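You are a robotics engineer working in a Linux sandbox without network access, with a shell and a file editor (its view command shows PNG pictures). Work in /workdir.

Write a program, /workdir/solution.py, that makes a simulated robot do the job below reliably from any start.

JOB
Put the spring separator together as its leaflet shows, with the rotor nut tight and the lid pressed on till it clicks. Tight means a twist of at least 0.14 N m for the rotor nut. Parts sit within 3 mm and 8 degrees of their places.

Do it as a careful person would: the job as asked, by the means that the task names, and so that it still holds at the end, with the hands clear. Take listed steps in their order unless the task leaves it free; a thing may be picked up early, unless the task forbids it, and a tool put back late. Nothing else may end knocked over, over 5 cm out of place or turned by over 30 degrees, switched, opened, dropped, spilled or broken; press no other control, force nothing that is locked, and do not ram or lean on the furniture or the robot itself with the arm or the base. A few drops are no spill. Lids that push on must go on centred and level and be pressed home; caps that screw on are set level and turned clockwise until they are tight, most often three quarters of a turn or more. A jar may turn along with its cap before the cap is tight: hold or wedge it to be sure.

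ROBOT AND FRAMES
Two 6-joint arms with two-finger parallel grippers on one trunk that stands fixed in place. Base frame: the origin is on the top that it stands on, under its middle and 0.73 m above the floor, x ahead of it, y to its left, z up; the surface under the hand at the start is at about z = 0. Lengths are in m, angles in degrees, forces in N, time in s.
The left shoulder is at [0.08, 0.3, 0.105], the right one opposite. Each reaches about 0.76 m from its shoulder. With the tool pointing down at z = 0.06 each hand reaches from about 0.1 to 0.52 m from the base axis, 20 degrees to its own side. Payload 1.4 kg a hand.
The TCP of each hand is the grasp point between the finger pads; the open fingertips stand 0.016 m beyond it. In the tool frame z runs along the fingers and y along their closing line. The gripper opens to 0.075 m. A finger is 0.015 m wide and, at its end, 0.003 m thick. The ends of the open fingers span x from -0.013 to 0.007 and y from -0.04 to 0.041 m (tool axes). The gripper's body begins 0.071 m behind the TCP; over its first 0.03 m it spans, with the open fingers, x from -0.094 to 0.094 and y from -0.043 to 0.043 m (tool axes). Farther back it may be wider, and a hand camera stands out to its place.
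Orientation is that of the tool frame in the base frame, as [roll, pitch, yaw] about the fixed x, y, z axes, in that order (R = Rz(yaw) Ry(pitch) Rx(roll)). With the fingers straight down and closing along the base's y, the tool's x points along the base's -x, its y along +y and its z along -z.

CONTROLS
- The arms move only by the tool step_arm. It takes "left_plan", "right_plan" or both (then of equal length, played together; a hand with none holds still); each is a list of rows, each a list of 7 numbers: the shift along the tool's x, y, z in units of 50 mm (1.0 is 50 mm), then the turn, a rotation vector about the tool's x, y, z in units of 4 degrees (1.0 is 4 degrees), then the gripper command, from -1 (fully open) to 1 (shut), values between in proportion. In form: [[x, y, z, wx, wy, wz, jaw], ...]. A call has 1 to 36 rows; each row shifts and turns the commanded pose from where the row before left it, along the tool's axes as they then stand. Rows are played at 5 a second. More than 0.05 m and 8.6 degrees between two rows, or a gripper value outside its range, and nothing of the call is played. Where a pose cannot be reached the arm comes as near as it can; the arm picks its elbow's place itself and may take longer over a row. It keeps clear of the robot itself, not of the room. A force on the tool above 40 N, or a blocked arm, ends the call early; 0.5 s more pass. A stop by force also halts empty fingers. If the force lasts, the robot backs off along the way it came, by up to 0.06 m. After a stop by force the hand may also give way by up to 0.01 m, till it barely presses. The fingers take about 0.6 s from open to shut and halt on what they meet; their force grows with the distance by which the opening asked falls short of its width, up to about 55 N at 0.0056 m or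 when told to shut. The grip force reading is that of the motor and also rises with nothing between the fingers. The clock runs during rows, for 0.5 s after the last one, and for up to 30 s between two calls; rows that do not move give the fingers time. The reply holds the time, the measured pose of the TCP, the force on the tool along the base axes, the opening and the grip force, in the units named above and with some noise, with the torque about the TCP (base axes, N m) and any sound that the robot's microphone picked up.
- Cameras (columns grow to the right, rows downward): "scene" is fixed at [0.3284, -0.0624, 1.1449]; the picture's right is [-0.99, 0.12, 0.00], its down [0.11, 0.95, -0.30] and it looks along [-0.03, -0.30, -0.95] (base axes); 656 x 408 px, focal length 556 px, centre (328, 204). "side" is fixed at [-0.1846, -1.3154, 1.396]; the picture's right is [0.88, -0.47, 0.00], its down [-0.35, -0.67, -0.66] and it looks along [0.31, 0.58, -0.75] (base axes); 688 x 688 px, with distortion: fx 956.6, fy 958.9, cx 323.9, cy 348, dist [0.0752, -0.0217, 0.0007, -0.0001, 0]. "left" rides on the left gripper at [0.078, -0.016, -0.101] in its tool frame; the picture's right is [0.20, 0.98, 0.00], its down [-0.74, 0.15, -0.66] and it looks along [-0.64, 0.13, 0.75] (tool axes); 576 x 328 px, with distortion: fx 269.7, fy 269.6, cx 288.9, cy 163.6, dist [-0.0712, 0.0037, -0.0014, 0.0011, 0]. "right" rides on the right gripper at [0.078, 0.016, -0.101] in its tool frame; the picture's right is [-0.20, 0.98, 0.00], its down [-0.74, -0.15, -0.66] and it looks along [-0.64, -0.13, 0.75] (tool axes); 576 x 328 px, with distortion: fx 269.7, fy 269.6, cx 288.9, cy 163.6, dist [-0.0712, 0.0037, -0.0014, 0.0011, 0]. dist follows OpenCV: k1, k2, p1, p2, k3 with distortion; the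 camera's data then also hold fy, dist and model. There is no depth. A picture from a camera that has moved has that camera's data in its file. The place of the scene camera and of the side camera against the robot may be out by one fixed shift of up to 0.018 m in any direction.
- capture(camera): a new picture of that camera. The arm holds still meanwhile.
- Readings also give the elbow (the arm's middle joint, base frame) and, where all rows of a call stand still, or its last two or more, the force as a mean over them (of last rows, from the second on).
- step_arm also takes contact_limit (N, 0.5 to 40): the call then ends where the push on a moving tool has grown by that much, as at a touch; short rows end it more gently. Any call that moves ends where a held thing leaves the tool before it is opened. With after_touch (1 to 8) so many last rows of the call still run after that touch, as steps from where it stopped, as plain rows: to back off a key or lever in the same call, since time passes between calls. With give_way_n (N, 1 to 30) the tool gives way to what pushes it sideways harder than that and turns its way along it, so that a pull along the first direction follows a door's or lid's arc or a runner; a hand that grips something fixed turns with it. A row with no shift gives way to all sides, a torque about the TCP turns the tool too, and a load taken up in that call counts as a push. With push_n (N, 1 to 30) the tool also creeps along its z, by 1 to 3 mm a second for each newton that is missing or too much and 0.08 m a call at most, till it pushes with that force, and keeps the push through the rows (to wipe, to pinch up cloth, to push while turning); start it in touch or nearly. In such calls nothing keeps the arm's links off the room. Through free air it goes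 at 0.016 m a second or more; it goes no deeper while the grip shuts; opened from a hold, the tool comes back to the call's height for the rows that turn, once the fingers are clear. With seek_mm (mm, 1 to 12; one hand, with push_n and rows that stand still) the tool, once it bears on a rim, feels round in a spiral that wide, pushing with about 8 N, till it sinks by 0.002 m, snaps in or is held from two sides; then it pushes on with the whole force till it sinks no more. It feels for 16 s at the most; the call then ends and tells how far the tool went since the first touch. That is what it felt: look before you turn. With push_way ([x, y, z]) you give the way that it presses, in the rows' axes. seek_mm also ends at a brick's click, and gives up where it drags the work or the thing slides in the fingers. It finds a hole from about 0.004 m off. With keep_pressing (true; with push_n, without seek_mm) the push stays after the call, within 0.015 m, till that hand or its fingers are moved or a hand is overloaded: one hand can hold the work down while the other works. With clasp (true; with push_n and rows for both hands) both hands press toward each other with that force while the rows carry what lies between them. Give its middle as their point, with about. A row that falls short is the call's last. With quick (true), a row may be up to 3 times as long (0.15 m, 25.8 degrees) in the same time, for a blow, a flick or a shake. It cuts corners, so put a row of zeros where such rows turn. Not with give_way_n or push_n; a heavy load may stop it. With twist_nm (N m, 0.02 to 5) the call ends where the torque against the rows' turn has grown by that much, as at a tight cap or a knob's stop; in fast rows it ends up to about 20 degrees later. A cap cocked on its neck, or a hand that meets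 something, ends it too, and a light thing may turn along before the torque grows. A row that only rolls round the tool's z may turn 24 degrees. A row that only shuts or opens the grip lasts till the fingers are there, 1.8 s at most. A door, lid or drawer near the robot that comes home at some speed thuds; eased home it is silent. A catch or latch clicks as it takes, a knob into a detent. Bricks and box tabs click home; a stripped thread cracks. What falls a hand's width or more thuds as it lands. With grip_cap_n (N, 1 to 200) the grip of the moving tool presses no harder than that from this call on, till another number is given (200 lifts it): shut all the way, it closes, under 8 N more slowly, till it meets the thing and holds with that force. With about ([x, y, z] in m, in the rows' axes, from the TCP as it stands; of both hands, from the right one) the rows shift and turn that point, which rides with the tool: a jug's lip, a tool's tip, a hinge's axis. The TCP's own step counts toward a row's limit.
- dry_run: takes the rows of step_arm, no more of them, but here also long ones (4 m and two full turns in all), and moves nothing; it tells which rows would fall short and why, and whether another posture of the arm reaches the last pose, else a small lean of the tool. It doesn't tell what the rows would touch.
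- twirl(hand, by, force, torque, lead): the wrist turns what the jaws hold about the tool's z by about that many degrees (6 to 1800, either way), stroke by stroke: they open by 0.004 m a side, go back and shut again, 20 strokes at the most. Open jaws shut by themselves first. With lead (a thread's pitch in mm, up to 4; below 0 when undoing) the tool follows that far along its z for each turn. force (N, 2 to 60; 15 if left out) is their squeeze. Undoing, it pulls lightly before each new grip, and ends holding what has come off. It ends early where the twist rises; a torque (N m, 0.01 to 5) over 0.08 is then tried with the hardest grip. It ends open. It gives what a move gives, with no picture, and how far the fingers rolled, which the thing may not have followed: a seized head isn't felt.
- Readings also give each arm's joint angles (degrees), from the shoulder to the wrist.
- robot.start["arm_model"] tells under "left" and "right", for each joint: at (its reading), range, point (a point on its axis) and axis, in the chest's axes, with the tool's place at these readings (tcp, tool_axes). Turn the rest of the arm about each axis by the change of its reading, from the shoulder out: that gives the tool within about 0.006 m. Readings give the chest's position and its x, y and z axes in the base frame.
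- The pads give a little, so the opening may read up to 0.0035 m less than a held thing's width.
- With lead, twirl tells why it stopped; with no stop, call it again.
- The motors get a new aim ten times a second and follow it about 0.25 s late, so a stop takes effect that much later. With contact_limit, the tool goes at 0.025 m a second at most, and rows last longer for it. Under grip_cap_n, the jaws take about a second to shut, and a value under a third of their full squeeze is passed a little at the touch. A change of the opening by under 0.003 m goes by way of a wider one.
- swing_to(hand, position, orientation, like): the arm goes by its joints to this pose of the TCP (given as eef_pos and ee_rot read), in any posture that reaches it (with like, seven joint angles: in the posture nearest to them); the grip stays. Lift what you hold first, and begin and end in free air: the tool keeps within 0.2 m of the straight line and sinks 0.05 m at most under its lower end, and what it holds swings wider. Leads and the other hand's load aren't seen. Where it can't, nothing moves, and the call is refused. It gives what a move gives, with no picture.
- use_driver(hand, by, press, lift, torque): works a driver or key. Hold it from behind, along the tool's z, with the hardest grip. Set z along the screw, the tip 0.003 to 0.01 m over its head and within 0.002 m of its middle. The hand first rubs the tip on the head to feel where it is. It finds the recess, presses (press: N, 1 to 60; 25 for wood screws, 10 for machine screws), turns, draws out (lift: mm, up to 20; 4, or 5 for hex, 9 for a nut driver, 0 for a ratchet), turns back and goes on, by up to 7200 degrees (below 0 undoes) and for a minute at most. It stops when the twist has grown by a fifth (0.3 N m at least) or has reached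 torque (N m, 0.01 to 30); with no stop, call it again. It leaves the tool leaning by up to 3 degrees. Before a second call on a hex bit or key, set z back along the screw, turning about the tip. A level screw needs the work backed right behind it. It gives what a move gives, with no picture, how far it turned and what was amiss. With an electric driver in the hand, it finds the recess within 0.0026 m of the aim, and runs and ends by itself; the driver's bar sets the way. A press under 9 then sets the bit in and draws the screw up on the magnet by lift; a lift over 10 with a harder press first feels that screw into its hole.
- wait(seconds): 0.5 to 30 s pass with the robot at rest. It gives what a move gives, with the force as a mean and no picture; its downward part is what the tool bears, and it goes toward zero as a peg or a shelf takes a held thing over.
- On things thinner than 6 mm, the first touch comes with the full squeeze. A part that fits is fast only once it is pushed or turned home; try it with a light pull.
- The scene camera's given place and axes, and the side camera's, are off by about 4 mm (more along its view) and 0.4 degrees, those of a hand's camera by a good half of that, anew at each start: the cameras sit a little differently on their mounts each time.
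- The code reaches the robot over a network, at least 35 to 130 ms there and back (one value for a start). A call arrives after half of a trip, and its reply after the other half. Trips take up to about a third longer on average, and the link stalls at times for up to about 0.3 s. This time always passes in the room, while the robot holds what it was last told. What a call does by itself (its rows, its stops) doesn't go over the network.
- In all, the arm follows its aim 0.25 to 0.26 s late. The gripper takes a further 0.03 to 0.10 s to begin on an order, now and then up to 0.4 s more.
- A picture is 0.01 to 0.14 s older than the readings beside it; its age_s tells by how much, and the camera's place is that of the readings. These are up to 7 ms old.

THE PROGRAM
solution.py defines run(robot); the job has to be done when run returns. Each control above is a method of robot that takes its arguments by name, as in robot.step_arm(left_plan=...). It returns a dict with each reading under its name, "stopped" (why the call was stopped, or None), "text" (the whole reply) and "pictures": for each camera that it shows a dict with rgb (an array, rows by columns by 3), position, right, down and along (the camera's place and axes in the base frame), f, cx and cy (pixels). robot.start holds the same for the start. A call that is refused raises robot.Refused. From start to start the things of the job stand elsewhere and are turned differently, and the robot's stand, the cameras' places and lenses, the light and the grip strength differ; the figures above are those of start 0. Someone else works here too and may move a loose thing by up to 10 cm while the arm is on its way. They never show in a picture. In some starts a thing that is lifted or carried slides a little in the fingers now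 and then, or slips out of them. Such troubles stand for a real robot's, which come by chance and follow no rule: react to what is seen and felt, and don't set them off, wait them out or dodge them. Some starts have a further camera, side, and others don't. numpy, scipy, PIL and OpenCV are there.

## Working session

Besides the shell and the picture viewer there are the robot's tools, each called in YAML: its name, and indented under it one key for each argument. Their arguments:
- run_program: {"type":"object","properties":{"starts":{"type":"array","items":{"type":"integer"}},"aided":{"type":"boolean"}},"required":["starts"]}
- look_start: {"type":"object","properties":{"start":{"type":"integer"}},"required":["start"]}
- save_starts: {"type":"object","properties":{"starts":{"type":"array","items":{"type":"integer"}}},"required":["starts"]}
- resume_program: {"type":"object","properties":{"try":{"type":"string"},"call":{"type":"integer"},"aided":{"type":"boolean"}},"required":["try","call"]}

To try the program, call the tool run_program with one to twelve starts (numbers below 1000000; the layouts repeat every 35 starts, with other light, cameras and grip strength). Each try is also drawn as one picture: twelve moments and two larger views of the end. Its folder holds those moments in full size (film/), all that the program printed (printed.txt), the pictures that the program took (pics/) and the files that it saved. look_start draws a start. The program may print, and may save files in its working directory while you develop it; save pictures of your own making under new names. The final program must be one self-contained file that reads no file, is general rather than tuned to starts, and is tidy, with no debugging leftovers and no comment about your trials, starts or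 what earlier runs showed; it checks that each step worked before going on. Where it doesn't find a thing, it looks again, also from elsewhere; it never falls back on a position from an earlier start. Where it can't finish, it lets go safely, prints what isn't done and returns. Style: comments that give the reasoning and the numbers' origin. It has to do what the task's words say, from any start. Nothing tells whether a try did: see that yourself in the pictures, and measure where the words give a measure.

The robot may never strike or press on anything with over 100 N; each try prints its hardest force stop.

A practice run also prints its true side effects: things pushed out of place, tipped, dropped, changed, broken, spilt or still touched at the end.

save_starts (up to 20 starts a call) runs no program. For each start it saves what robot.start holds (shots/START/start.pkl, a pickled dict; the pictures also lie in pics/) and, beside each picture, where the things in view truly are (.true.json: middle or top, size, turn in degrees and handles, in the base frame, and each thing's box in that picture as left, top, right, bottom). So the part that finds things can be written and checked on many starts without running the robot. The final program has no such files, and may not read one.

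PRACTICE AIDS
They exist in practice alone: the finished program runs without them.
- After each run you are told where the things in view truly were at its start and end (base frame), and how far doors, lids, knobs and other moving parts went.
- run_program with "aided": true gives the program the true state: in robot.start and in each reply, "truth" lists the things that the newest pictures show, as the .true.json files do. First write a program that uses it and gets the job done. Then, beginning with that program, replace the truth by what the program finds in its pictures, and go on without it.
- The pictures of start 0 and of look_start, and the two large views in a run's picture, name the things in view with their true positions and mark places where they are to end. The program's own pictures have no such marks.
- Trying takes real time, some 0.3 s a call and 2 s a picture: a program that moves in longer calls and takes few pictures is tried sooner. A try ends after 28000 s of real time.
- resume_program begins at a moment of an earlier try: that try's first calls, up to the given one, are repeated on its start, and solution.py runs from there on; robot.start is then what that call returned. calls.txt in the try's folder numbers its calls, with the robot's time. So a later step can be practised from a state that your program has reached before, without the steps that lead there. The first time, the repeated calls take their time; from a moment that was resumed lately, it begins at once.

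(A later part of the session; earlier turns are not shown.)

```bash
cd /workdir; wc -l src/*.py; cat src/p1_math.py src/p2_shapes.py
```

```text
    91 src/p1_math.py
   199 src/p2_shapes.py
   271 src/p3_view.py
   325 src/p4_arm.py
   187 src/p5_world.py
   192 src/p6_look.py
   303 src/p7_plan.py
   478 src/p8_work.py
    90 src/p9_debug.py
  2136 total
"""Put the spring separator together: cup, rotor, nut, drum, gate, lid, hopper.

The program keeps a model of every part and fits it to the edges in its
pictures. The same fits tell how far each arm truly is from its readings, which
is what lets it enter fits of under a millimetre.

Lengths are in mm and angles in degrees, except in the calls to the robot.
Poses are 4 x 4 matrices; most helpers also take stacks of them.
"""
from functools import cached_property
from itertools import product
from typing import NamedTuple

import cv2
import numpy as np
from scipy.sparse.csgraph import dijkstra
from scipy.spatial import ConvexHull
from scipy.spatial.distance import cdist
from scipy.spatial.transform import Rotation

X, Y, Z = np.eye(3)


class Setback(Exception):
    """A step did not work; the caller may look again and retry."""


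# ---------------------------------------------------------------- poses

def motion(twist):
    """The pose with this shift (first three) and rotation vector (last three)."""
    twist = np.asarray(twist, float)
    T = np.zeros(twist.shape[:-1] + (4, 4))
    turns = Rotation.from_rotvec(twist[..., 3:].reshape(-1, 3), degrees=True)
    T[..., :3, :3] = turns.as_matrix().reshape(twist.shape[:-1] + (3, 3))
    T[..., :3, 3] = twist[..., :3]
    T[..., 3, 3] = 1
    return T


def twist_of(T):
    turns = Rotation.from_matrix(T[..., :3, :3].reshape(-1, 3, 3)).as_rotvec(degrees=True)
    return np.concatenate([T[..., :3, 3], turns.reshape(T.shape[:-2] + (3,))], -1)


def shift(by):
    by = np.asarray(by, float)
    return motion(np.concatenate([by, 0 * by], -1))


def turn(axis, angle):
    by = np.asarray(angle, float)[..., None] * axis
    return motion(np.concatenate([0 * by, by], -1))


def frame(axes, metres):
    """The pose with these three axes (rounded, so made square again) at this place."""
    T = shift(1000 * np.asarray(metres))
    T[:3, :3] = Rotation.from_matrix(np.transpose(axes)).as_matrix()
    return T


def inverse(T):
    return np.linalg.inv(T)


def apply(T, points):
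    return points @ np.swapaxes(T[..., :3, :3], -1, -2) + T[..., None, :3, 3]


def length(v):
    return np.linalg.norm(v, axis=-1)


def unit(v):
    return v / np.maximum(length(v), 1e-12)[..., None]


def angle_between(a, b):
    return np.degrees(np.arccos(np.clip((a * b).sum(-1), -1, 1)))


def between(A, B, parts):
    """Poses on the straight way from A to B, at these parts of it."""
    step = twist_of(inverse(A) @ B)
    return A @ motion(np.multiply.outer(parts, step))


DOWN = turn(Y, 180)  # fingers down, closing along y, the camera toward -x


# ---------------------------------------------------------------- shapes

class Shape:
    """Turned profiles and convex blocks, with points along their sharp edges."""

    def __init__(self, pitch=2.0):
        self.pitch = pitch
        self.points, self.tangents = np.zeros((0, 3)), np.zeros((0, 3))
        self.cones = np.zeros((0, 6))  # centre x, y, then r, z at both ends
        self.profiles, self.blocks = [], []
        self.low, self.high = np.full(3, np.inf), np.full(3, -np.inf)
        self.telltale = -np.inf  # of a thing that is nearly round, only the edges beyond this x tell its turn

    def _edge(self, points, tangents):
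        self.points = np.vstack([self.points, points])
        self.tangents = np.vstack([self.tangents, np.broadcast_to(tangents, points.shape)])

    def _enclose(self, corners):
        self.low = np.minimum(self.low, np.min(corners, 0))
        self.high = np.maximum(self.high, np.max(corners, 0))

    def lines(self, corners):
        for a, b in zip(np.array(corners[:-1], float), np.array(corners[1:], float)):
            n = max(1, round(length(b - a) / self.pitch))
            self._edge(a + np.outer((np.arange(n) + 0.5) / n, b - a), unit(b - a))
        return self

    def loop(self, corners):
        return self.lines(corners + corners[:1])

    def turned(self, profile, at=(0, 0), smooth=(), gap=0):
        """A closed (r, z) profile; its corners are edges, but for `smooth` ones and a `gap` toward +x."""
        self.profiles.append((np.array(at), np.array(profile, float)))
        for i, ((r, z), end) in enumerate(zip(profile, profile[1:] + profile[:1])):
            self._enclose([(at[0] - r, at[1] - r, z), (at[0] + r, at[1] + r, z)])
            if r or end[0]:
                self.cones = np.vstack([self.cones, [*at, r, z, *end]])
            if r and i not in smooth:
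                n = max(12, round(2 * np.pi * r / self.pitch))
                a = np.radians(gap + (360 - 2 * gap) * (np.arange(n) + 0.5) / n)
                self._edge(np.c_[at[0] + r * np.cos(a), at[1] + r * np.sin(a), z + 0 * a],
                           np.c_[-np.sin(a), np.cos(a), 0 * a])
        return self

    def block(self, corners):
        self._enclose(corners)
        self.blocks.append(np.unique(ConvexHull(corners).equations.round(6), axis=0))
        return self

    def box(self, xs, ys, zs, yaw=0):
        corners = apply(turn(Z, yaw), np.array([(x, y, z) for x in xs for y in ys for z in zs], float))
        for i in range(8):
            for bit in (1, 2, 4):
                if not i & bit:
                    self.lines([corners[i], corners[i + bit]])
        return self.block(corners)

    @property
    def middle(self):
        return (self.low + self.high) / 2

    @property
    def size(self):
        return self.high - self.low

    @property
    def radius(self):
        return length(self.size) / 2

    def edges(self, eye):
        """The sharp edges and the flanks of the round walls, as seen from `eye`."""
        points, tangents = [self.points], [self.tangents]
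        for x, y, r0, z0, r1, z1 in self.cones[self.cones[:, 5] - self.cones[:, 3] > 2]:
            slope = (r1 - r0) / (z1 - z0)
            cosine = (r0 + slope * (eye[2] - z0)) / np.hypot(eye[0] - x, eye[1] - y)
            if abs(cosine) < 1:
                z = np.arange(z0 + self.pitch / 2, z1, self.pitch) - z0
                for a in np.arctan2(eye[1] - y, eye[0] - x) + np.arccos(cosine) * np.array([-1, 1]):
                    out = np.array([np.cos(a), np.sin(a), 0])
                    points.append([x, y, z0] + r0 * out + np.outer(z, Z + slope * out))
                    tangents.append(np.tile(unit(Z + slope * out), (len(z), 1)))
        return np.vstack(points), np.vstack(tangents)

    def hides(self, eye, points):
        """Which points have this shape between them and the eye."""
        way, far = unit(points - eye), length(points - eye) - 0.8
        hidden = np.zeros(len(points), bool)
        with np.errstate(all='ignore'):
            for x, y, r0, z0, r1, z1 in self.cones:
                ex, ey = eye[0] - x, eye[1] - y
                if z0 == z1:
                    t = (z0 - eye[2]) / way[:, 2]
                    r = np.hypot(ex + t * way[:, 0], ey + t * way[:, 1])
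                    hidden |= (t > 0) & (t < far) & ((r - r0) * (r - r1) < 0)
                    continue
                slope = (r1 - r0) / (z1 - z0)
                r = r0 + slope * (eye[2] - z0)
                a = 1 - (1 + slope ** 2) * way[:, 2] ** 2
                b = way @ [ex, ey, -slope * r]
                root = np.sqrt(b * b - a * (ex * ex + ey * ey - r * r))
                for t in ((-b - root) / a, (-b + root) / a):
                    z = eye[2] + t * way[:, 2]
                    hidden |= (t > 0) & (t < far) & ((z - z0) * (z - z1) < 0)
            for planes in self.blocks:
                slant = way @ planes[:, :3].T
                t = -(planes[:, :3] @ eye + planes[:, 3]) / slant
                enter, leave = np.where(slant < 0, t, 0).max(1), np.where(slant > 0, t, np.inf).min(1)
                hidden |= (enter < leave) & (enter < far)
        return hidden

    def distance(self, points, within=np.inf):
        """How far the points are outside the shape (negative inside), up to `within`."""
        best = np.full(len(points), within, float)
        x, y, z = points.T
        for at, a in self.profiles:
            r = np.hypot(x - at[0], y - at[1])
            near = np.maximum(r - a[:, 0].max(), z - a[:, 1].max()) < best
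            out, up = r[near] - a[:, :1], z[near] - a[:, 1:]
            run, rise = (np.roll(a, -1, 0) - a).T[..., None]
            along = np.clip((out * run + up * rise) / (run ** 2 + rise ** 2), 0, 1)
            inside = (((up >= 0) != (up >= rise)) & ((run * up - rise * out) * rise > 0)).sum(0) % 2
            best[near] = np.minimum(best[near], np.hypot(out - along * run, up - along * rise).min(0) * (1 - 2 * inside))
        for planes in self.blocks:
            d = planes[:, :3] @ points.T + planes[:, 3:]
            best = np.minimum(best, np.sqrt((np.maximum(d, 0) ** 2).sum(0)) + np.minimum(d.max(0), 0))
        return best


# The sizes were measured on the parts by fitting these models to close pictures
# from many sides. Each model stands upright, with z = 0 at its foot.

def base_shape():
    """The origin is under the shaft; +x points to the cup's ring and the notch."""
    s = Shape().box((-54.2, 134.2), (-51.6, 51.6), (0, 5.5))
    s.turned([(0, 5.5), (47, 5.5), (47, 78), (42.7, 78), (41, 76), (41, 70), (0, 70)], smooth=(4,), gap=12)
    for y in (-1, 1):
        s.lines([(41.9, 8.1 * y, 78), (46.2, 8.9 * y, 78)])
        for x in (-45.3, 125.3):
            s.turned([(0, 5.5), (3.5, 5.5), (3.5, 8.5), (0, 8.5)], at=(x, 42.7 * y), smooth=(1,))
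    s.turned([(26, 5.5), (30.5, 5.5), (30.5, 12), (27.5, 12), (26, 10)], at=(98, 0), smooth=(3,))
    s.turned([(0, 70), (9, 70), (9, 73), (0, 73)])
    s.box((-4, 4), (-4, 4), (73, 95))
    return s.turned([(0, 95), (3, 95), (3, 108.8), (0, 108.8)])


def cup_shape():
    return Shape().turned([(0, 0), (24.6, 0), (27.5, 55), (24.4, 55), (21.5, 3), (0, 3)], smooth=(4,))


def rotor_shape():
    s = Shape(1.5).turned([(0, 0), (32, 0), (32, 3.9), (10, 3.9), (10, 25.8), (0, 25.8)])
    s.loop([(4.36 * x, 4.36 * y, 25.8) for x, y in ((1, 1), (-1, 1), (-1, -1), (1, -1))])
    for yaw in (0, 90, 180, 270):
        s.box((9, 30.9), (-1.4, 1.4), (3.9, 12.7), yaw)
    return s


def nut_shape():
    """A knurled head with a chamfer, on a collar."""
    return Shape(1.2).turned([(3.25, 0), (9.5, 0), (9.5, 3), (12.2, 3), (12.2, 13), (11.4, 14), (3.25, 14)],
                             smooth=(0, 1, 2))


def drum_shape():
    """+x runs along the chute; the key sits under its root."""
    s = Shape().turned([(37.5, 0), (40, 0), (40, 62), (37.5, 62)])
    s.box((38, 104), (-12, 12), (26, 47.5)).box((38, 47.1), (-6.6, 6.6), (0, 14))
    s.telltale = 48
    return s.loop([(68 + 2.2 * x, 9.1 * y, 47.5) for x, y in ((1, 1), (-1, 1), (-1, -1), (1, -1))])


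def gate_shape():
    """The blade is thin along x and has an eye near its end."""
    s = Shape(1.2).box((-5.6, 5.6), (-10.8, 10.8), (21.7, 37)).box((-1.5, 1.5), (-8.3, 8.3), (0, 21.7))
    for x in (-1.5, 1.5):
        s.loop([(x, 3.3 * np.cos(a), 6.3 + 3.3 * np.sin(a)) for a in np.arange(12) * np.pi / 6])
    return s


def lid_shape():
    return Shape().turned([(11.3, 0), (36, 0), (36, 7.2), (42, 7.2), (42, 11), (16, 11), (16, 27),
                           (12.5, 27), (11.3, 25.4)], smooth=(0, 2, 7))


def hopper_shape():
    return Shape(1.5).turned([(7.6, 0), (10.2, 0), (10.2, 14.5), (14.8, 14.5), (14.8, 18.6), (28, 36),
                              (28, 46), (24.9, 46), (24.9, 36), (7.6, 18.9)], smooth=(0, 2, 4))


def rest_shape():
    return Shape().box((-19.8, 19.8), (1.75, 17.9), (0, 13.8)).box((-19.8, 19.8), (-17.9, -1.75), (0, 13.8))


def leaflet_shape():
    """An A3 sheet that leans back toward +x on its stand; the origin is under its lower edge."""
    sheet = [(0, -210, 1), (0, 210, 1), (135, 210, 265), (135, -210, 265)]
    return Shape(8).loop(sheet).block(sheet + [(193, -210, 0), (193, 210, 0)])
```

```bash
cd /workdir; cat src/p3_view.py src/p4_arm.py
```

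```text
# ---------------------------------------------------------------- pictures

# Colours as log(red / green), log(blue / green) and log(green), each less the
# table's in the same picture, which takes out the camera's cast and exposure.
# Each entry holds the middle and the spread of the three.
COLOURS = {
    'blue': ((-0.72, 0.82, -0.6), (0.22, 0.16, 0.8)),
    'orange': ((0.46, -0.65, -0.25), (0.12, 0.35, 0.6)),
    'grey': ((-0.23, 0.27, 0.05), (0.035, 0.045, 0.3)),
    'steel': ((-0.20, 0.24, 0.3), (0.045, 0.055, 0.33)),
    'cream': ((-0.16, 0.135, 0.35), (0.03, 0.04, 0.3)),
    'black': ((-0.18, 0.24, -0.72), (0.055, 0.07, 0.28)),
    'paper': ((-0.20, 0.21, 0.55), (0.04, 0.05, 0.25)),
    'wood': ((0.08, -0.12, -0.15), (0.025, 0.05, 0.4)),
}
FAR = 3000.0  # beyond everything on the table


class View:
    """One picture, taken by `rig` at `joints`. A `pose` is in the camera's frame, a `place` in the base frame."""

    def __init__(self, picture, rig, joints):
        self.rig, self.joints = rig, joints
        self.rgb = picture['rgb'].astype(np.float32)
        self.size = np.array(self.rgb.shape[1::-1])
        self.focal = np.array([picture['f'], picture.get('fy', picture['f'])])
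        self.centre = np.array([picture['cx'], picture['cy']]) - 0.5  # counted from a pixel's middle
        self.lens = np.array(picture.get('dist', np.zeros(5)), float)
        self.robot_depth = np.full(self.rgb.shape[:2], FAR, np.float32)
        self.tints = {}
        self.refresh()

    def refresh(self):
        """Take up what has been learnt of the camera's errors."""
        self.pose = self.rig.camera(self.joints, self.rig.errors)
        self.from_base = inverse(self.pose)

    def project(self, points):
        depth = np.where(points[..., 2] > 10, points[..., 2], np.nan)
        x, y = points[..., 0] / depth, points[..., 1] / depth
        k1, k2, p1, p2, k3 = self.lens
        r = x * x + y * y
        gain = np.where(r < 3, 1 + r * (k1 + r * (k2 + r * k3)), np.nan)  # the lens model folds back far out
        return np.stack([x * gain + 2 * p1 * x * y + p2 * (r + 2 * x * x),
                         y * gain + 2 * p2 * x * y + p1 * (r + 2 * y * y)], -1) * self.focal + self.centre

    def rays(self, pixels):
        flat = ((np.asarray(pixels, float) - self.centre) / self.focal).reshape(-1, 1, 2)
        flat = cv2.undistortPoints(flat, np.eye(3), self.lens).reshape(-1, 2)
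        return unit(np.c_[flat, np.ones(len(flat))])

    def shows(self, points):
        """Which points lie in the picture and not behind the robot."""
        pixels = np.nan_to_num(self.project(points), nan=-1)
        inside = ((pixels > 3) & (pixels < self.size - 4)).all(-1)
        u, v = np.round(pixels * inside[:, None]).astype(int).T
        return inside & (length(points) < self.robot_depth[v, u])

    def cover_balls(self, centres, radii):
        pixels, far = self.project(centres), length(centres)
        for i in np.argsort(-far):
            if far[i] > 2 * radii[i] and np.isfinite(pixels[i]).all():
                size = radii[i] * self.focal[0] / centres[i, 2]
                cv2.circle(self.robot_depth, tuple(pixels[i].astype(int)), int(size) + 1, float(far[i]), -1)

    def cover_block(self, corners, margin):
        pixels = self.project(corners)
        outline = cv2.convexHull(pixels[np.isfinite(pixels).all(1)].astype(np.int32))
        cv2.fillConvexPoly(self.robot_depth, outline, 0)
        cv2.polylines(self.robot_depth, [outline], True, 0, 2 * margin)

    @cached_property
    def sharp(self):
        """Log brightness, so that an edge counts the same in shade and in sun; 20 keeps the grain of black down."""
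        return np.log(cv2.GaussianBlur(self.rgb, (0, 0), 0.6) + 20)

    @cached_property
    def hues(self):
        red, green, blue = np.moveaxis(np.log(cv2.GaussianBlur(self.rgb, (0, 0), 0.9) + 8), -1, 0)
        hues = np.dstack([red - green, blue - green, green])
        spots = apply(self.from_base, TABLE_GRID)
        u, v = np.round(self.project(spots[self.shows(spots)])).astype(int).T
        found = hues[v, u]
        brown = found[(found[:, 0] - found[:, 1] > 0.3) & (np.abs(found[:, 0] - 0.25) < 0.2)]
        return hues - (np.median(brown, 0) if len(brown) > 10 else (0.25, -0.33, 4.7))

    def tint(self, colour):
        """From 0 to 1, how well each pixel has this colour."""
        if colour not in self.tints:
            middle, spread = np.float32(COLOURS[colour])
            off = (((self.hues - middle) / spread) ** 2).sum(-1)
            self.tints[colour] = np.float32((self.robot_depth == FAR) / (1 + (off / 6) ** 3))
        return self.tints[colour]

    @cached_property
    def ridges(self):
        """From 0 to 1, how clearly an edge crosses each pixel, for eight directions of its normal."""
        image = cv2.GaussianBlur(self.sharp, (0, 0), 0.7)
        gx, gy = cv2.Sobel(image, -1, 1, 0) / 8, cv2.Sobel(image, -1, 0, 1) / 8
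        slopes = np.float32([length(gx * np.cos(a) + gy * np.sin(a)) for a in np.arange(8) * np.pi / 8])
        clear = np.maximum(slopes - np.roll(slopes, 4, 0), 0)
        return clear / (clear + 0.04)

    def outline(self, shape, pose, others):
        """The edge points to be seen: on the shape, in the picture, their normals there, and their share of all."""
        eye = inverse(pose)[:3, 3]
        points, tangents = shape.edges(eye)
        # Points closer than two pixels would only repeat each other.
        stride = max(1, round(2 * length(eye - shape.middle) / (shape.pitch * self.focal[0])))
        points, tangents = points[::stride], tangents[::stride]
        keep = np.flatnonzero(~shape.hides(eye, points))
        whole = max(len(keep), 1)
        keep = keep[self.shows(apply(pose, points[keep]))]
        keep = keep[~hidden_by(others, apply(pose, points[keep]))]
        pixels = self.project(apply(pose, points[keep]))
        along = unit(self.project(apply(pose, points[keep] + 0.1 * tangents[keep])) - pixels)
        return points[keep], pixels, np.c_[-along[:, 1], along[:, 0]], len(keep) / whole

    def slopes(self, pose, points, twists):
        """How the points' pixels move with each twist."""
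        return 100 * (self.project(apply(pose @ motion(0.01 * twists), points)) - self.project(apply(pose, points)))

    def sweep(self, thing, pose, others, ways):
        """Slide the model to and fro by two twists; gives the best score (0 to 1) and the pose that has it."""
        points, pixels, normals, share = self.outline(thing.shape, pose, others)
        if len(points) < 12:
            return 0.0, pose
        some = slice(None, None, 1 + len(points) // 150)
        points, pixels, normals = points[some], pixels[some], normals[some]
        slopes = np.nan_to_num(self.slopes(pose, points, ways))
        first, second = (np.linspace(-1, 1, 2 * int(np.clip(length(slope).mean() / 2, 3, 30)) + 1)  # 2 px steps
                         for slope in slopes)
        moves = first[:, None, None, None] * slopes[0] + second[:, None, None] * slopes[1]

        def sample(maps, layer, at):
            u, v = np.moveaxis((moves + at + 0.5).astype(np.int32), -1, 0)
            return maps[layer, np.clip(v, 0, self.size[1] - 1), np.clip(u, 0, self.size[0] - 1)]

        # The thing's colour should be on the model beside each edge, and not off it.
        back, sides = inverse(pose), (pixels + 2 * normals, pixels - 2 * normals)
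        on = thing.shape.hides(back[:3, 3], apply(back, FAR * self.rays(np.vstack(sides))))
        tints = np.concatenate([sample(self.tint(thing.colour)[None], 0, side) for side in sides], -1)
        colour = tints @ np.where(on, 1 / max(on.sum(), 1), -0.7 / max((~on).sum(), 1))
        way = np.round(np.arctan2(normals[:, 1], normals[:, 0]) * 8 / np.pi).astype(int) % 8
        score = 0.65 * sample(self.ridges, way, pixels).mean(-1) + 0.35 * colour
        i, j = np.unravel_index(score.argmax(), score.shape)
        return float(score.max()) * min(1, 0.6 + share), pose @ motion(first[i] * ways[0] + second[j] * ways[1])

    def find_on_table(self, thing, seed, lies, others, reach, swing):
        """The best score and place within `reach` of the seed and a turn of `swing`, in ever finer rounds."""
        place, period = shift(seed) @ lies, thing.period if abs(lies[2, 2]) > 0.99 else 360
        size = thing.shape.radius * self.focal[0] / length(self.pose[:3, 3] - place[:3, 3])
        step = np.clip(300 / size, 2, 15)  # moves the model's rim by five pixels
        near = 4 * thing.shape.radius / size
        for reach, swing, step in ((reach, swing, 3 * step), (max(reach / 3, near), swing, step),
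                                   (near, 0.7 * step, step / 3)):
            count = int(min(swing, period / 2) / step + 0.5)
            pivot = shift((place @ inverse(lies))[:3, 3])
            turned = pivot @ turn(Z, step * np.arange(-count, count + 1)) @ inverse(pivot) @ place
            score, pose = best_of(self.sweep(thing, self.from_base @ T, others, np.c_[reach * T[:2, :3], np.zeros((2, 3))])
                                  for T in turned)
            place = self.pose @ pose
        return score, place

    def find_near(self, thing, pose, others, doubt):
        """The best fit within three standard deviations; `doubt` is the pose's covariance in the thing's frame."""
        points, _, normals, _ = self.outline(thing.shape, pose, others)
        if len(points) < 12:
            return None
        # Search along the ways of being wrong that move the edges most.
        root = np.linalg.cholesky(doubt)
        moves = np.nan_to_num((self.slopes(pose, points, root.T) * normals).sum(-1))
        ways, sizes, _ = np.linalg.svd(moves, full_matrices=False)
        ways, pixels = 3 * (root @ ways).T, 3 * sizes / np.sqrt(len(points))
        for share, pair, outer in ((1, [0, 1], 2), (0.4, [0, 1], 3), (0.4, [2, 3], 4), (0.15, [0, 1], 5)):
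            count = int(min(share * pixels[outer] / 2.5, 5))
            score, pose = best_of(self.sweep(thing, pose @ motion(share * t * ways[outer]), others, share * ways[pair])
                                  for t in np.arange(-count, count + 1) / max(count, 1))
            if pixels[0] < 8:
                break
        return self.align(thing, pose, others, doubt, score)

    def blobs(self, thing, others):
        """Places on the table with much of the thing's colour, the best first."""
        xs, ys = (np.arange(TABLE_GRID[0, i], TABLE_GRID[-1, i], 4) for i in (0, 1))
        height = apply(thing.rests[0], thing.shape.middle[None])[0, 2]
        spots = np.stack(np.meshgrid(xs, ys, height, indexing='ij'), -1).reshape(-1, 3)
        points = apply(self.from_base, spots)
        clear = np.flatnonzero(self.shows(points))
        clear = clear[~hidden_by(others, points[clear])]
        u, v = np.round(self.project(points[clear])).astype(int).T
        plan = np.zeros((len(xs), len(ys)), np.float32)
        plan.flat[clear] = self.tint(thing.colour)[v, u]
        size = thing.shape.radius / 4
        plan = cv2.GaussianBlur(plan, (0, 0), 0.4 * size) - 0.7 * cv2.GaussianBlur(plan, (0, 0), size)
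        window = np.ones((2 * int(0.7 * size) + 1,) * 2)
        peaks = np.flatnonzero((plan == cv2.dilate(plan, window)) & (plan > 0.08))
        return spots[peaks[np.argsort(-plan.flat[peaks])]] * [1, 1, 0]

    def nearest_edges(self, pixels, normals, width):
        """How far along each normal the likeliest edge lies, and how strong it is."""
        t = np.arange(-np.ceil(2.5 * width) - 1, np.ceil(2.5 * width) + 1.01, 0.5)
        profile = 0
        for aside in (-1, 0, 1):
            grid = np.float32((pixels + aside * normals[:, ::-1] * [-1, 1])[:, None] + t[:, None] * normals[:, None])
            profile = profile + cv2.remap(self.sharp, grid, None, cv2.INTER_LINEAR, borderMode=cv2.BORDER_REPLICATE)
        # Back from the log: an edge lies where the plain brightness is half way.
        level = np.exp(profile / 3)
        slope = length((level[:, 2:] - level[:, :-2]) / level.mean(1, keepdims=True))
        before, peak, after, t = slope[:, :-2], slope[:, 1:-1], slope[:, 2:], t[2:-2]
        merit = np.where((peak >= before) & (peak > after), np.sqrt(peak) * np.exp(-0.5 * (t / width) ** 2), 0)
        pick = np.arange(len(pixels)), merit.argmax(1)
        found = merit[pick] > 0
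        bend = np.minimum(before[pick] - 2 * peak[pick] + after[pick], -1e-9)
        return t[pick[1]] + 0.25 * found * (before[pick] - after[pick]) / bend, peak[pick] * found

    def align(self, thing, pose, others, doubt, score):
        """Pull the model onto the picture's edges, to a fraction of a pixel."""
        start, firmness = pose, inverse(doubt)
        for width in (2, 1.5, 1.2, 1, 1):
            points, pixels, normals, share = self.outline(thing.shape, pose, others)
            if len(points) < 12:
                return None
            gaps, strength = self.nearest_edges(pixels, normals, width)
            J = np.nan_to_num((self.slopes(pose, points, np.eye(6)) * normals).sum(-1).T)
            step, home = np.zeros(6), twist_of(inverse(pose) @ start)
            for _ in range(4):
                weight = np.minimum(strength / 0.12, 1) / (1 + ((gaps - J @ step) / (0.5 * width)) ** 2) / width ** 2
                H, b = J.T @ (J * weight[:, None]), J.T @ (weight * gaps)
                step = np.linalg.solve(H + firmness, b + firmness @ home)
            pose = pose @ motion(step)
        matched = (np.abs(gaps - J @ step) < 0.7) & (strength > 0.03)
        telling = matched[points[:, 0] > thing.shape.telltale]
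        sure = len(telling) >= min(20, len(points))
        merit = score * min(matched.mean(), 1.3 * telling.mean() if sure else 1)
        # Blur moves an outline by up to a quarter of a mm, which makes the thing seem nearer or farther.
        depth = np.r_[inverse(pose)[:3, 3] - thing.shape.middle, 0, 0, 0] * 0.25 / thing.shape.radius
        return Fit(self, pose, H, b - H @ step, depth, merit, share, sure)


class Fit(NamedTuple):
    view: View
    pose: np.ndarray
    H: np.ndarray   # what the edges alone say: a twist x from this pose costs x'Hx - 2b'x
    b: np.ndarray
    depth: np.ndarray  # the twist along the line of sight that it may be off by, whatever H says
    merit: float    # right fits have 0.5 to 0.8, wrong ones seldom over 0.35
    share: float    # how much of the thing is in view
    sure: bool      # whether that is enough to tell its turn


def best_of(scored):
    return max(scored, key=lambda pair: pair[0])


def hidden_by(others, points):
    """Which points (camera frame) lie behind one of the other (shape, pose) pairs."""
    hidden, ways = np.zeros(len(points), bool), unit(points)
    for shape, pose in others:
        middle = apply(pose, shape.middle[None])[0]
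        near = length(np.cross(ways, middle)) < shape.radius
        if near.any():
            back = inverse(pose)
            hidden[near] |= shape.hides(back[:3, 3], apply(back, points[near]))
< truncated lines 265-307 >
...the hand stops this far short of a part, to look at it
DRAWN_IN = np.array([-35, 115, 75, 90])  # shoulder, elbow and wrist with the hand high and near the arm's foot
UPRIGHT = np.array([-5, 80, 80, 90])     # and with the elbow over the foot, where it is in nobody's way
PALM = np.array([(x, y, -72, 15) for x in (-82, -58, -34, -10) for y in (-40, -14, 14, 40)]
                + [(-44, 0, z, 31) for z in (-100, -130, -160, -190)])
PALM_FACE = np.array([(x, y, z) for x in (-94, -4) for y in (-66, 66) for z in (-62, -90)])
# The post between the arms: a round foot, then a tube that leans back.
POLE = np.array([(0, 0, z, 54) for z in (10, 40)] + [(-0.36 * (z - 90), 0, z, 34) for z in range(90, 600, 35)])


class Chain:
    """The kinematics of one arm as its readings have them."""

    def __init__(self, start, side):
        model, chest = start['arm_model'][side], np.array(start['chest position'])
        real = [i for i, (low, high) in enumerate(model['range']) if high > low]
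        self.at, self.limits = np.array(model['at'])[real], np.array(model['range'])[real]
        self.points = P = 1000 * (np.array(model['point'])[real] + chest)
        self.axes = A = unit(np.array(model['axis'])[real])
        self.tool = frame(model['tool_axes'], np.array(model['tcp']) + chest)
        # A turning base, three parallel hinges, and two wrist axes that meet: this has a closed inverse.
        wrist = P[5] + A[5] * ((P[4] - P[5]) @ A[5])
        self.wrist = apply(inverse(self.tool), wrist[None])[0]
        out = unit((wrist - P[0]) * [1, 1, 0])
        across = np.cross(Z, out)
        self.shoulder = (P[1] - P[0]) @ out, P[1][2]
        self.links = [length(np.cross(P[i + 1] - P[i], across)) for i in (1, 2)]
        self.links.append(abs((wrist - P[3]) @ np.cross(across, A[4])))
        pointing = self.tool[:3, 2]
        self.signs = np.sign([A[0] @ Z, *(A[1:4] @ across), A[4] @ np.cross(pointing, across), A[5] @ pointing])
        self.zero = self.at - self.signs * self._angles(self.tool)
        # Balls that hold the links, each with the joint that carries it; the wrist's motor stands out along its axis.
        balls = [(0, P[0] * [1, 1, 0] + h * Z, 42) for h in (30, 70, 110)]
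        balls += [(i, P[i] + t * (P[i + 1] - P[i]), 38) for i in (1, 2) for t in np.linspace(0, 1, 7)]
        above = np.cross(unit(P[3] - P[2]), across)  # the forearm leaves the elbow 60 mm above this line
        balls += [(2, P[2] + t * (P[3] - P[2]) + 60 * (1 - t) * above, 38) for t in (0.15, 0.35, 0.55)]
        balls += [(3, wrist + d * unit(P[4] - wrist), 33) for d in (45, 75)]
        self.carriers, self.balls, self.radii = map(np.array, zip(*balls))

    def _angles(self, T):
        R = T[..., :3, :3]
        wrist = T[..., :3, 3] + R @ self.wrist - self.points[0] * [1, 1, 0]
        out = unit(wrist * [1, 1, 0])
        across, pointing = np.cross(Z, out), R[..., 2]
        pitch = np.arctan2((pointing * out).sum(-1), -pointing[..., 2])
        aside = np.arcsin(np.clip((pointing * across).sum(-1), -1, 1))
        upper, fore, last = self.links
        r = length(wrist[..., :2]) - last * np.sin(pitch) - self.shoulder[0]
        h = wrist[..., 2] + last * np.cos(pitch) - self.shoulder[1]
        span = np.hypot(r, h)
        with np.errstate(invalid='ignore'):
            lift = np.arctan2(r, h) - np.arccos((upper ** 2 + span ** 2 - fore ** 2) / (2 * upper * span))
            elbow = np.arccos((span ** 2 - upper ** 2 - fore ** 2) / (2 * upper * fore))
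        hinge = out * np.cos(pitch)[..., None] + Z * np.sin(pitch)[..., None]
        roll = np.arctan2((R[..., 1] * hinge).sum(-1), -(R[..., 0] * hinge).sum(-1))
        swing = np.arctan2(out[..., 1], out[..., 0])
        return np.degrees(np.stack([swing, lift, elbow, np.pi - pitch - lift - elbow, aside, roll], -1))

    def joints_for(self, T):
        """The joint angles for tool poses; NaN where the arm is too short."""
        return self.zero + self.signs * self._angles(T)

    def margin(self, joints):
        """Degrees to the nearest end of a joint."""
        return np.nan_to_num(np.minimum(joints - self.limits[:, 0], self.limits[:, 1] - joints).min(-1), nan=-99)

    def moved(self, joints):
        """How each link has moved since the start."""
        F = turn(self.axes, joints - self.at)
        F[..., :3, 3] = self.points - (F[..., :3, :3] @ self.points[..., None])[..., 0]
        for i in range(1, 6):
            F[..., i, :, :] = F[..., i - 1, :, :] @ F[..., i, :, :]
        return F

    def forward(self, joints):
        return self.moved(joints)[..., 5, :, :] @ self.tool

    def loads(self, joints):
        """The torque of the arm's own weight on each joint (N m), from rough masses of the links."""
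        F, P = self.moved(joints), self.points
        masses = np.array([0, 1.2, 1.0, 0.45, 0.4, 0.7])
        middles = np.vstack([(P[:-1] + P[1:]) / 2, apply(self.tool, np.array([[-40.0, 0, -100]]))])
        middles, points = (apply(F, p[:, None])[..., 0, :] for p in (middles, P))
        beyond = np.triu(np.ones((6, 6))) * masses
        levers = beyond @ middles - beyond.sum(1)[:, None] * points
        axes = (F[..., :3, :3] @ self.axes[..., None])[..., 0]
        return (axes * np.cross(levers, -9.81e-3 * Z)).sum(-1)


class Arm:
    """An arm with what is known of its errors. Poses here are true ones; the robot gets them as it reads them."""

    # The errors, with how large they may be: the foot's shift and tilt, each
    # joint's zero, how much it gives per N m, and the camera's seat on the hand.
    FOOT, ZERO, GIVE, SEAT = slice(0, 6), slice(6, 12), slice(12, 18), slice(18, 24)
    spread = np.array([6, 6, 3, 0.6, 0.6, 0.01,
                       1, 1, 1, 3, 3, 3,
                       0.001, 0.1, 0.1, 0.4, 0.4, 0.4,
                       2, 2, 4, 0.4, 0.4, 0.4])

    def __init__(self, robot, side):
        self.robot, self.name = robot, side
        self.chain = Chain(robot.start, side)
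        picture = robot.start['pictures'][side]
        self.seat = inverse(self.chain.tool) @ frame(
            [picture['right'], picture['down'], picture['along']], picture['position'])
        lens = self.seat[:3, 3] - 12 * self.seat[:3, 2]
        stalk = [(*(lens * [t, t, 1]), 8) for t in (0, 0.2, 0.4, 0.6)]
        self.body = np.vstack([PALM, stalk, [(*lens, 21)]])
        self.foot = self.chain.points[0] * [1, 1, 0]
        self.errors = np.zeros(len(self.spread))
        self.gap = WIDEST   # how far the fingers are to open
        self.closed = False
        self.load = None    # the thing in the fingers,
        self.grip = None    # its pose in the tool's frame,
        self.anchor = None  # and that pose when it was grasped or last slid
        self.heard = ''     # the sounds since it was grasped
        self.barred = []    # postures that it could not get to
        self.home = np.r_[0, DRAWN_IN, 0]  # where it waits while the other works
        self.read(robot.start)
        self.aim = self.joints  # where the motors' command would bring the joints in free air

    def read(self, reply):
        self.reply = reply
        self.heard += str(reply.get('heard', ''))
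        R = Rotation.from_euler('xyz', reply[self.name + '_ee_rot'], degrees=True).as_matrix()
        self.joints = self.chain.joints_for(frame(R.T, reply[self.name + '_eef_pos']))
        self.opening = 1000 * reply[self.name + '_opening']
        self.force = np.array(reply[self.name + '_ft_force'])
        self.torque = np.array(reply[self.name + '_ft_torque'])

    def _bent(self, joints, errors):
        return joints + errors[..., self.ZERO] + errors[..., self.GIVE] * self.chain.loads(joints)

    def _stand(self, errors):
        return shift(self.foot) @ motion(errors[..., self.FOOT]) @ shift(-self.foot)

    def tool(self, joints, errors=None):
        errors = self.errors if errors is None else errors
        return self._stand(errors) @ self.chain.forward(self._bent(joints, errors))

    def camera(self, joints, errors):
        return self.tool(joints, errors) @ self.seat @ motion(errors[..., self.SEAT])

    @property
    def pose(self):
        return self.tool(self.joints)

    @property
    def told(self):
        """Where the tool would be if nothing held the soft joints back."""
        return self.tool(self.aim)

    @property
    def eye(self):
        """The camera's pose in the tool's frame."""
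        return self.seat @ motion(self.errors[self.SEAT])

    def joints_for(self, T):
        """The readings at which the tool truly is at T."""
        bent = self.chain.joints_for(inverse(self._stand(self.errors)) @ T)
        known = np.nan_to_num(bent)
        joints = known
        for _ in range(3):
            joints = joints + known - self._bent(joints, self.errors)
        return joints + 0 * bent

    def eased(self, T, pivot=None):
        """T, tipped outward just enough for the wrist's range, which ends first high up.

        The pivot (tool frame) stays put: the load's foot, or else the fingertips.
        """
        if pivot is None:
            pivot = self.grip[:3, 3] if self.load else TIP * Z
        point = T[..., :3, 3] + (T[..., :3, :3] @ pivot[..., None])[..., 0]
        axis, tip, eased = np.cross(unit((point - self.foot) * [1, 1, 0]), Z), 0, T
        for _ in range(3):
            over = np.nan_to_num(self.joints_for(eased)[..., 3] - self.chain.limits[3, 1] + 2)
            tip = np.clip(tip + over / 1.5, 0, 10)  # a degree of lean unbends the wrist by about 1.5
            eased = shift(point) @ turn(axis, tip) @ shift(-point) @ T
        return eased

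    def link_balls(self, joints):
        F = self._stand(self.errors) @ self.chain.moved(self._bent(joints, self.errors))
        return apply(F[..., self.chain.carriers, :, :], self.chain.balls[:, None])[..., 0, :]

    @staticmethod
    def fingers(gap):
        one = FINGER + gap / 2 * Y
        return one, one * [1, -1, 1]

    def hand(self, gap):
        """Balls (x, y, z, radius) that stand for the hand, in the tool's frame."""
        points = np.vstack(self.fingers(gap))
        return np.vstack([np.c_[points, np.zeros(len(points))], self.body])

    def outside(self):
        """The same for the hand as it is, with its load."""
        if not self.load:
            return self.hand(self.gap)
        points = apply(self.grip, self.load.shape.points[::6])
        return np.vstack([np.c_[points, np.zeros(len(points))], self.hand(self.opening)])

    def balls(self, joints):
        """Balls for the whole arm in one posture, in the base frame."""
        hand = self.hand(self.opening)
        return np.vstack([np.c_[apply(self.tool(joints), hand[:, :3]), hand[:, 3]],
                          np.c_[self.link_balls(joints), self.chain.radii]])

    def springs(self, force, torque=0 * Z):
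        """How far the joints' command has to lead them (degrees) to press on the load's foot like this (N, N m)."""
        F = self.chain.moved(self.joints)
        axes, points = (F[:, :3, :3] @ self.chain.axes[..., None])[..., 0], apply(F, self.chain.points[:, None])[:, 0]
        levers = ((self.pose @ self.grip)[:3, 3] - points) / 1000
        return np.degrees((axes * (np.cross(levers, force) + torque)).sum(1) / STIFFNESS)

    def play(self, path, free=True):
        """Go through these joint readings; tells whether the last was reached without a stop.

        Rows are relative, so the command itself never shows. But whatever the joints miss
        it by in `free` air is sag, drift or friction, and the next move makes up for most of it.
        """
        path = np.reshape(path, (-1, 6))
        if self.chain.margin(path).min() < -1:
            raise Setback('the %s arm does not reach that far' % self.name)
        path = np.vstack([self.aim, np.clip(path, *self.chain.limits.T)])
        poses = self.chain.forward(np.vstack([self.aim] + [self.joint_line(a, b, 45) for a, b in zip(path, path[1:])]))
        steps = twist_of(inverse(poses[:-1]) @ poses[1:]) / [50, 50, 50, 4, 4, 4]
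        rows = np.c_[steps, np.full(len(steps), 1 if self.closed else 1 - 2 * self.gap / WIDEST)].tolist()
        for first in range(0, len(rows), 36):
            before = self.opening
            self.read(self.robot.step_arm(**{self.name + '_plan': rows[first:first + 36]}))
            if self.reply['stopped'] or extra(self.reply): log('REPLY', self.reply['stopped'], extra(self.reply), 'open', self.opening)
            if self.load and ('left the tool' in str(self.reply['stopped']) or self.opening < before - 6):
                part, self.load, self.aim = self.load, None, self.joints
                part.lost(self.pose @ self.grip)
                self.open()
                self.draw_back()
                raise Setback('the %s slipped out' % part.name)
            if self.reply['stopped'] or any('out of reach' in key for key in self.reply):
                self.aim = self.joints
                return False
        self.aim = path[-1] + 0.7 * free * (self.joints - path[-1])
        return True

    def line(self, goal, free=True):
        """Tell the tool to go straight to a pose, by 6 mm (or degrees) a row at most."""
        told = self.told
        count = int(length(twist_of(inverse(told) @ goal).reshape(2, 3)).max() / 6) + 1
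        return self.play(self.joints_for(between(told, goal, np.arange(1, count + 1) / count)), free)

    def settle(self, goal, within):
        """Go to a pose in free air, and again until the tool is that near to it."""
        goal = self.eased(goal)
        for _ in range(6):
            self.line(goal)
            if length((goal - self.pose)[:3, 3]) < within:
                return

    def shut(self):
        self.closed = True
        self.play([self.aim] * 2, free=False)

    def take(self, part, grip):
        self.load, self.grip, self.anchor, self.heard = part, grip, grip, ''

    def open(self):
        """Let go, after easing off: a hand that still pressed would jump."""
        self.play(self.joints, free=False)
        self.closed, self.load = False, None
        self.play([self.aim] * 2, free=False)

    def drawn_back(self, T):
        return self.eased(T @ shift(-BACK * Z), TIP * Z)

    def draw_back(self):
        """Back off along the fingers; near the end of its reach the arm lifts from the shoulder instead."""
        goal = self.drawn_back(self.pose)
        if self.chain.margin(self.joints_for(goal)) > -1:
            self.line(goal)
        else:
            self.play(self.joint_line(self.aim, self.aim - [0, 4, 0, 0, 0, 0], 6))

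    def joint_line(self, start, end, step=30):
        """Readings from `start` to `end`, so close that no row goes over `step` mm or 8.2 degrees."""
        poses = self.chain.forward(np.linspace(start, end, 21))
        moves = twist_of(inverse(poses[:-1]) @ poses[1:])
        count = 20 * max(length(moves[:, :3]).max() / step, length(moves[:, 3:]).max() / 8.2)
        return np.linspace(start, end, int(count) + 2)[1:]
```

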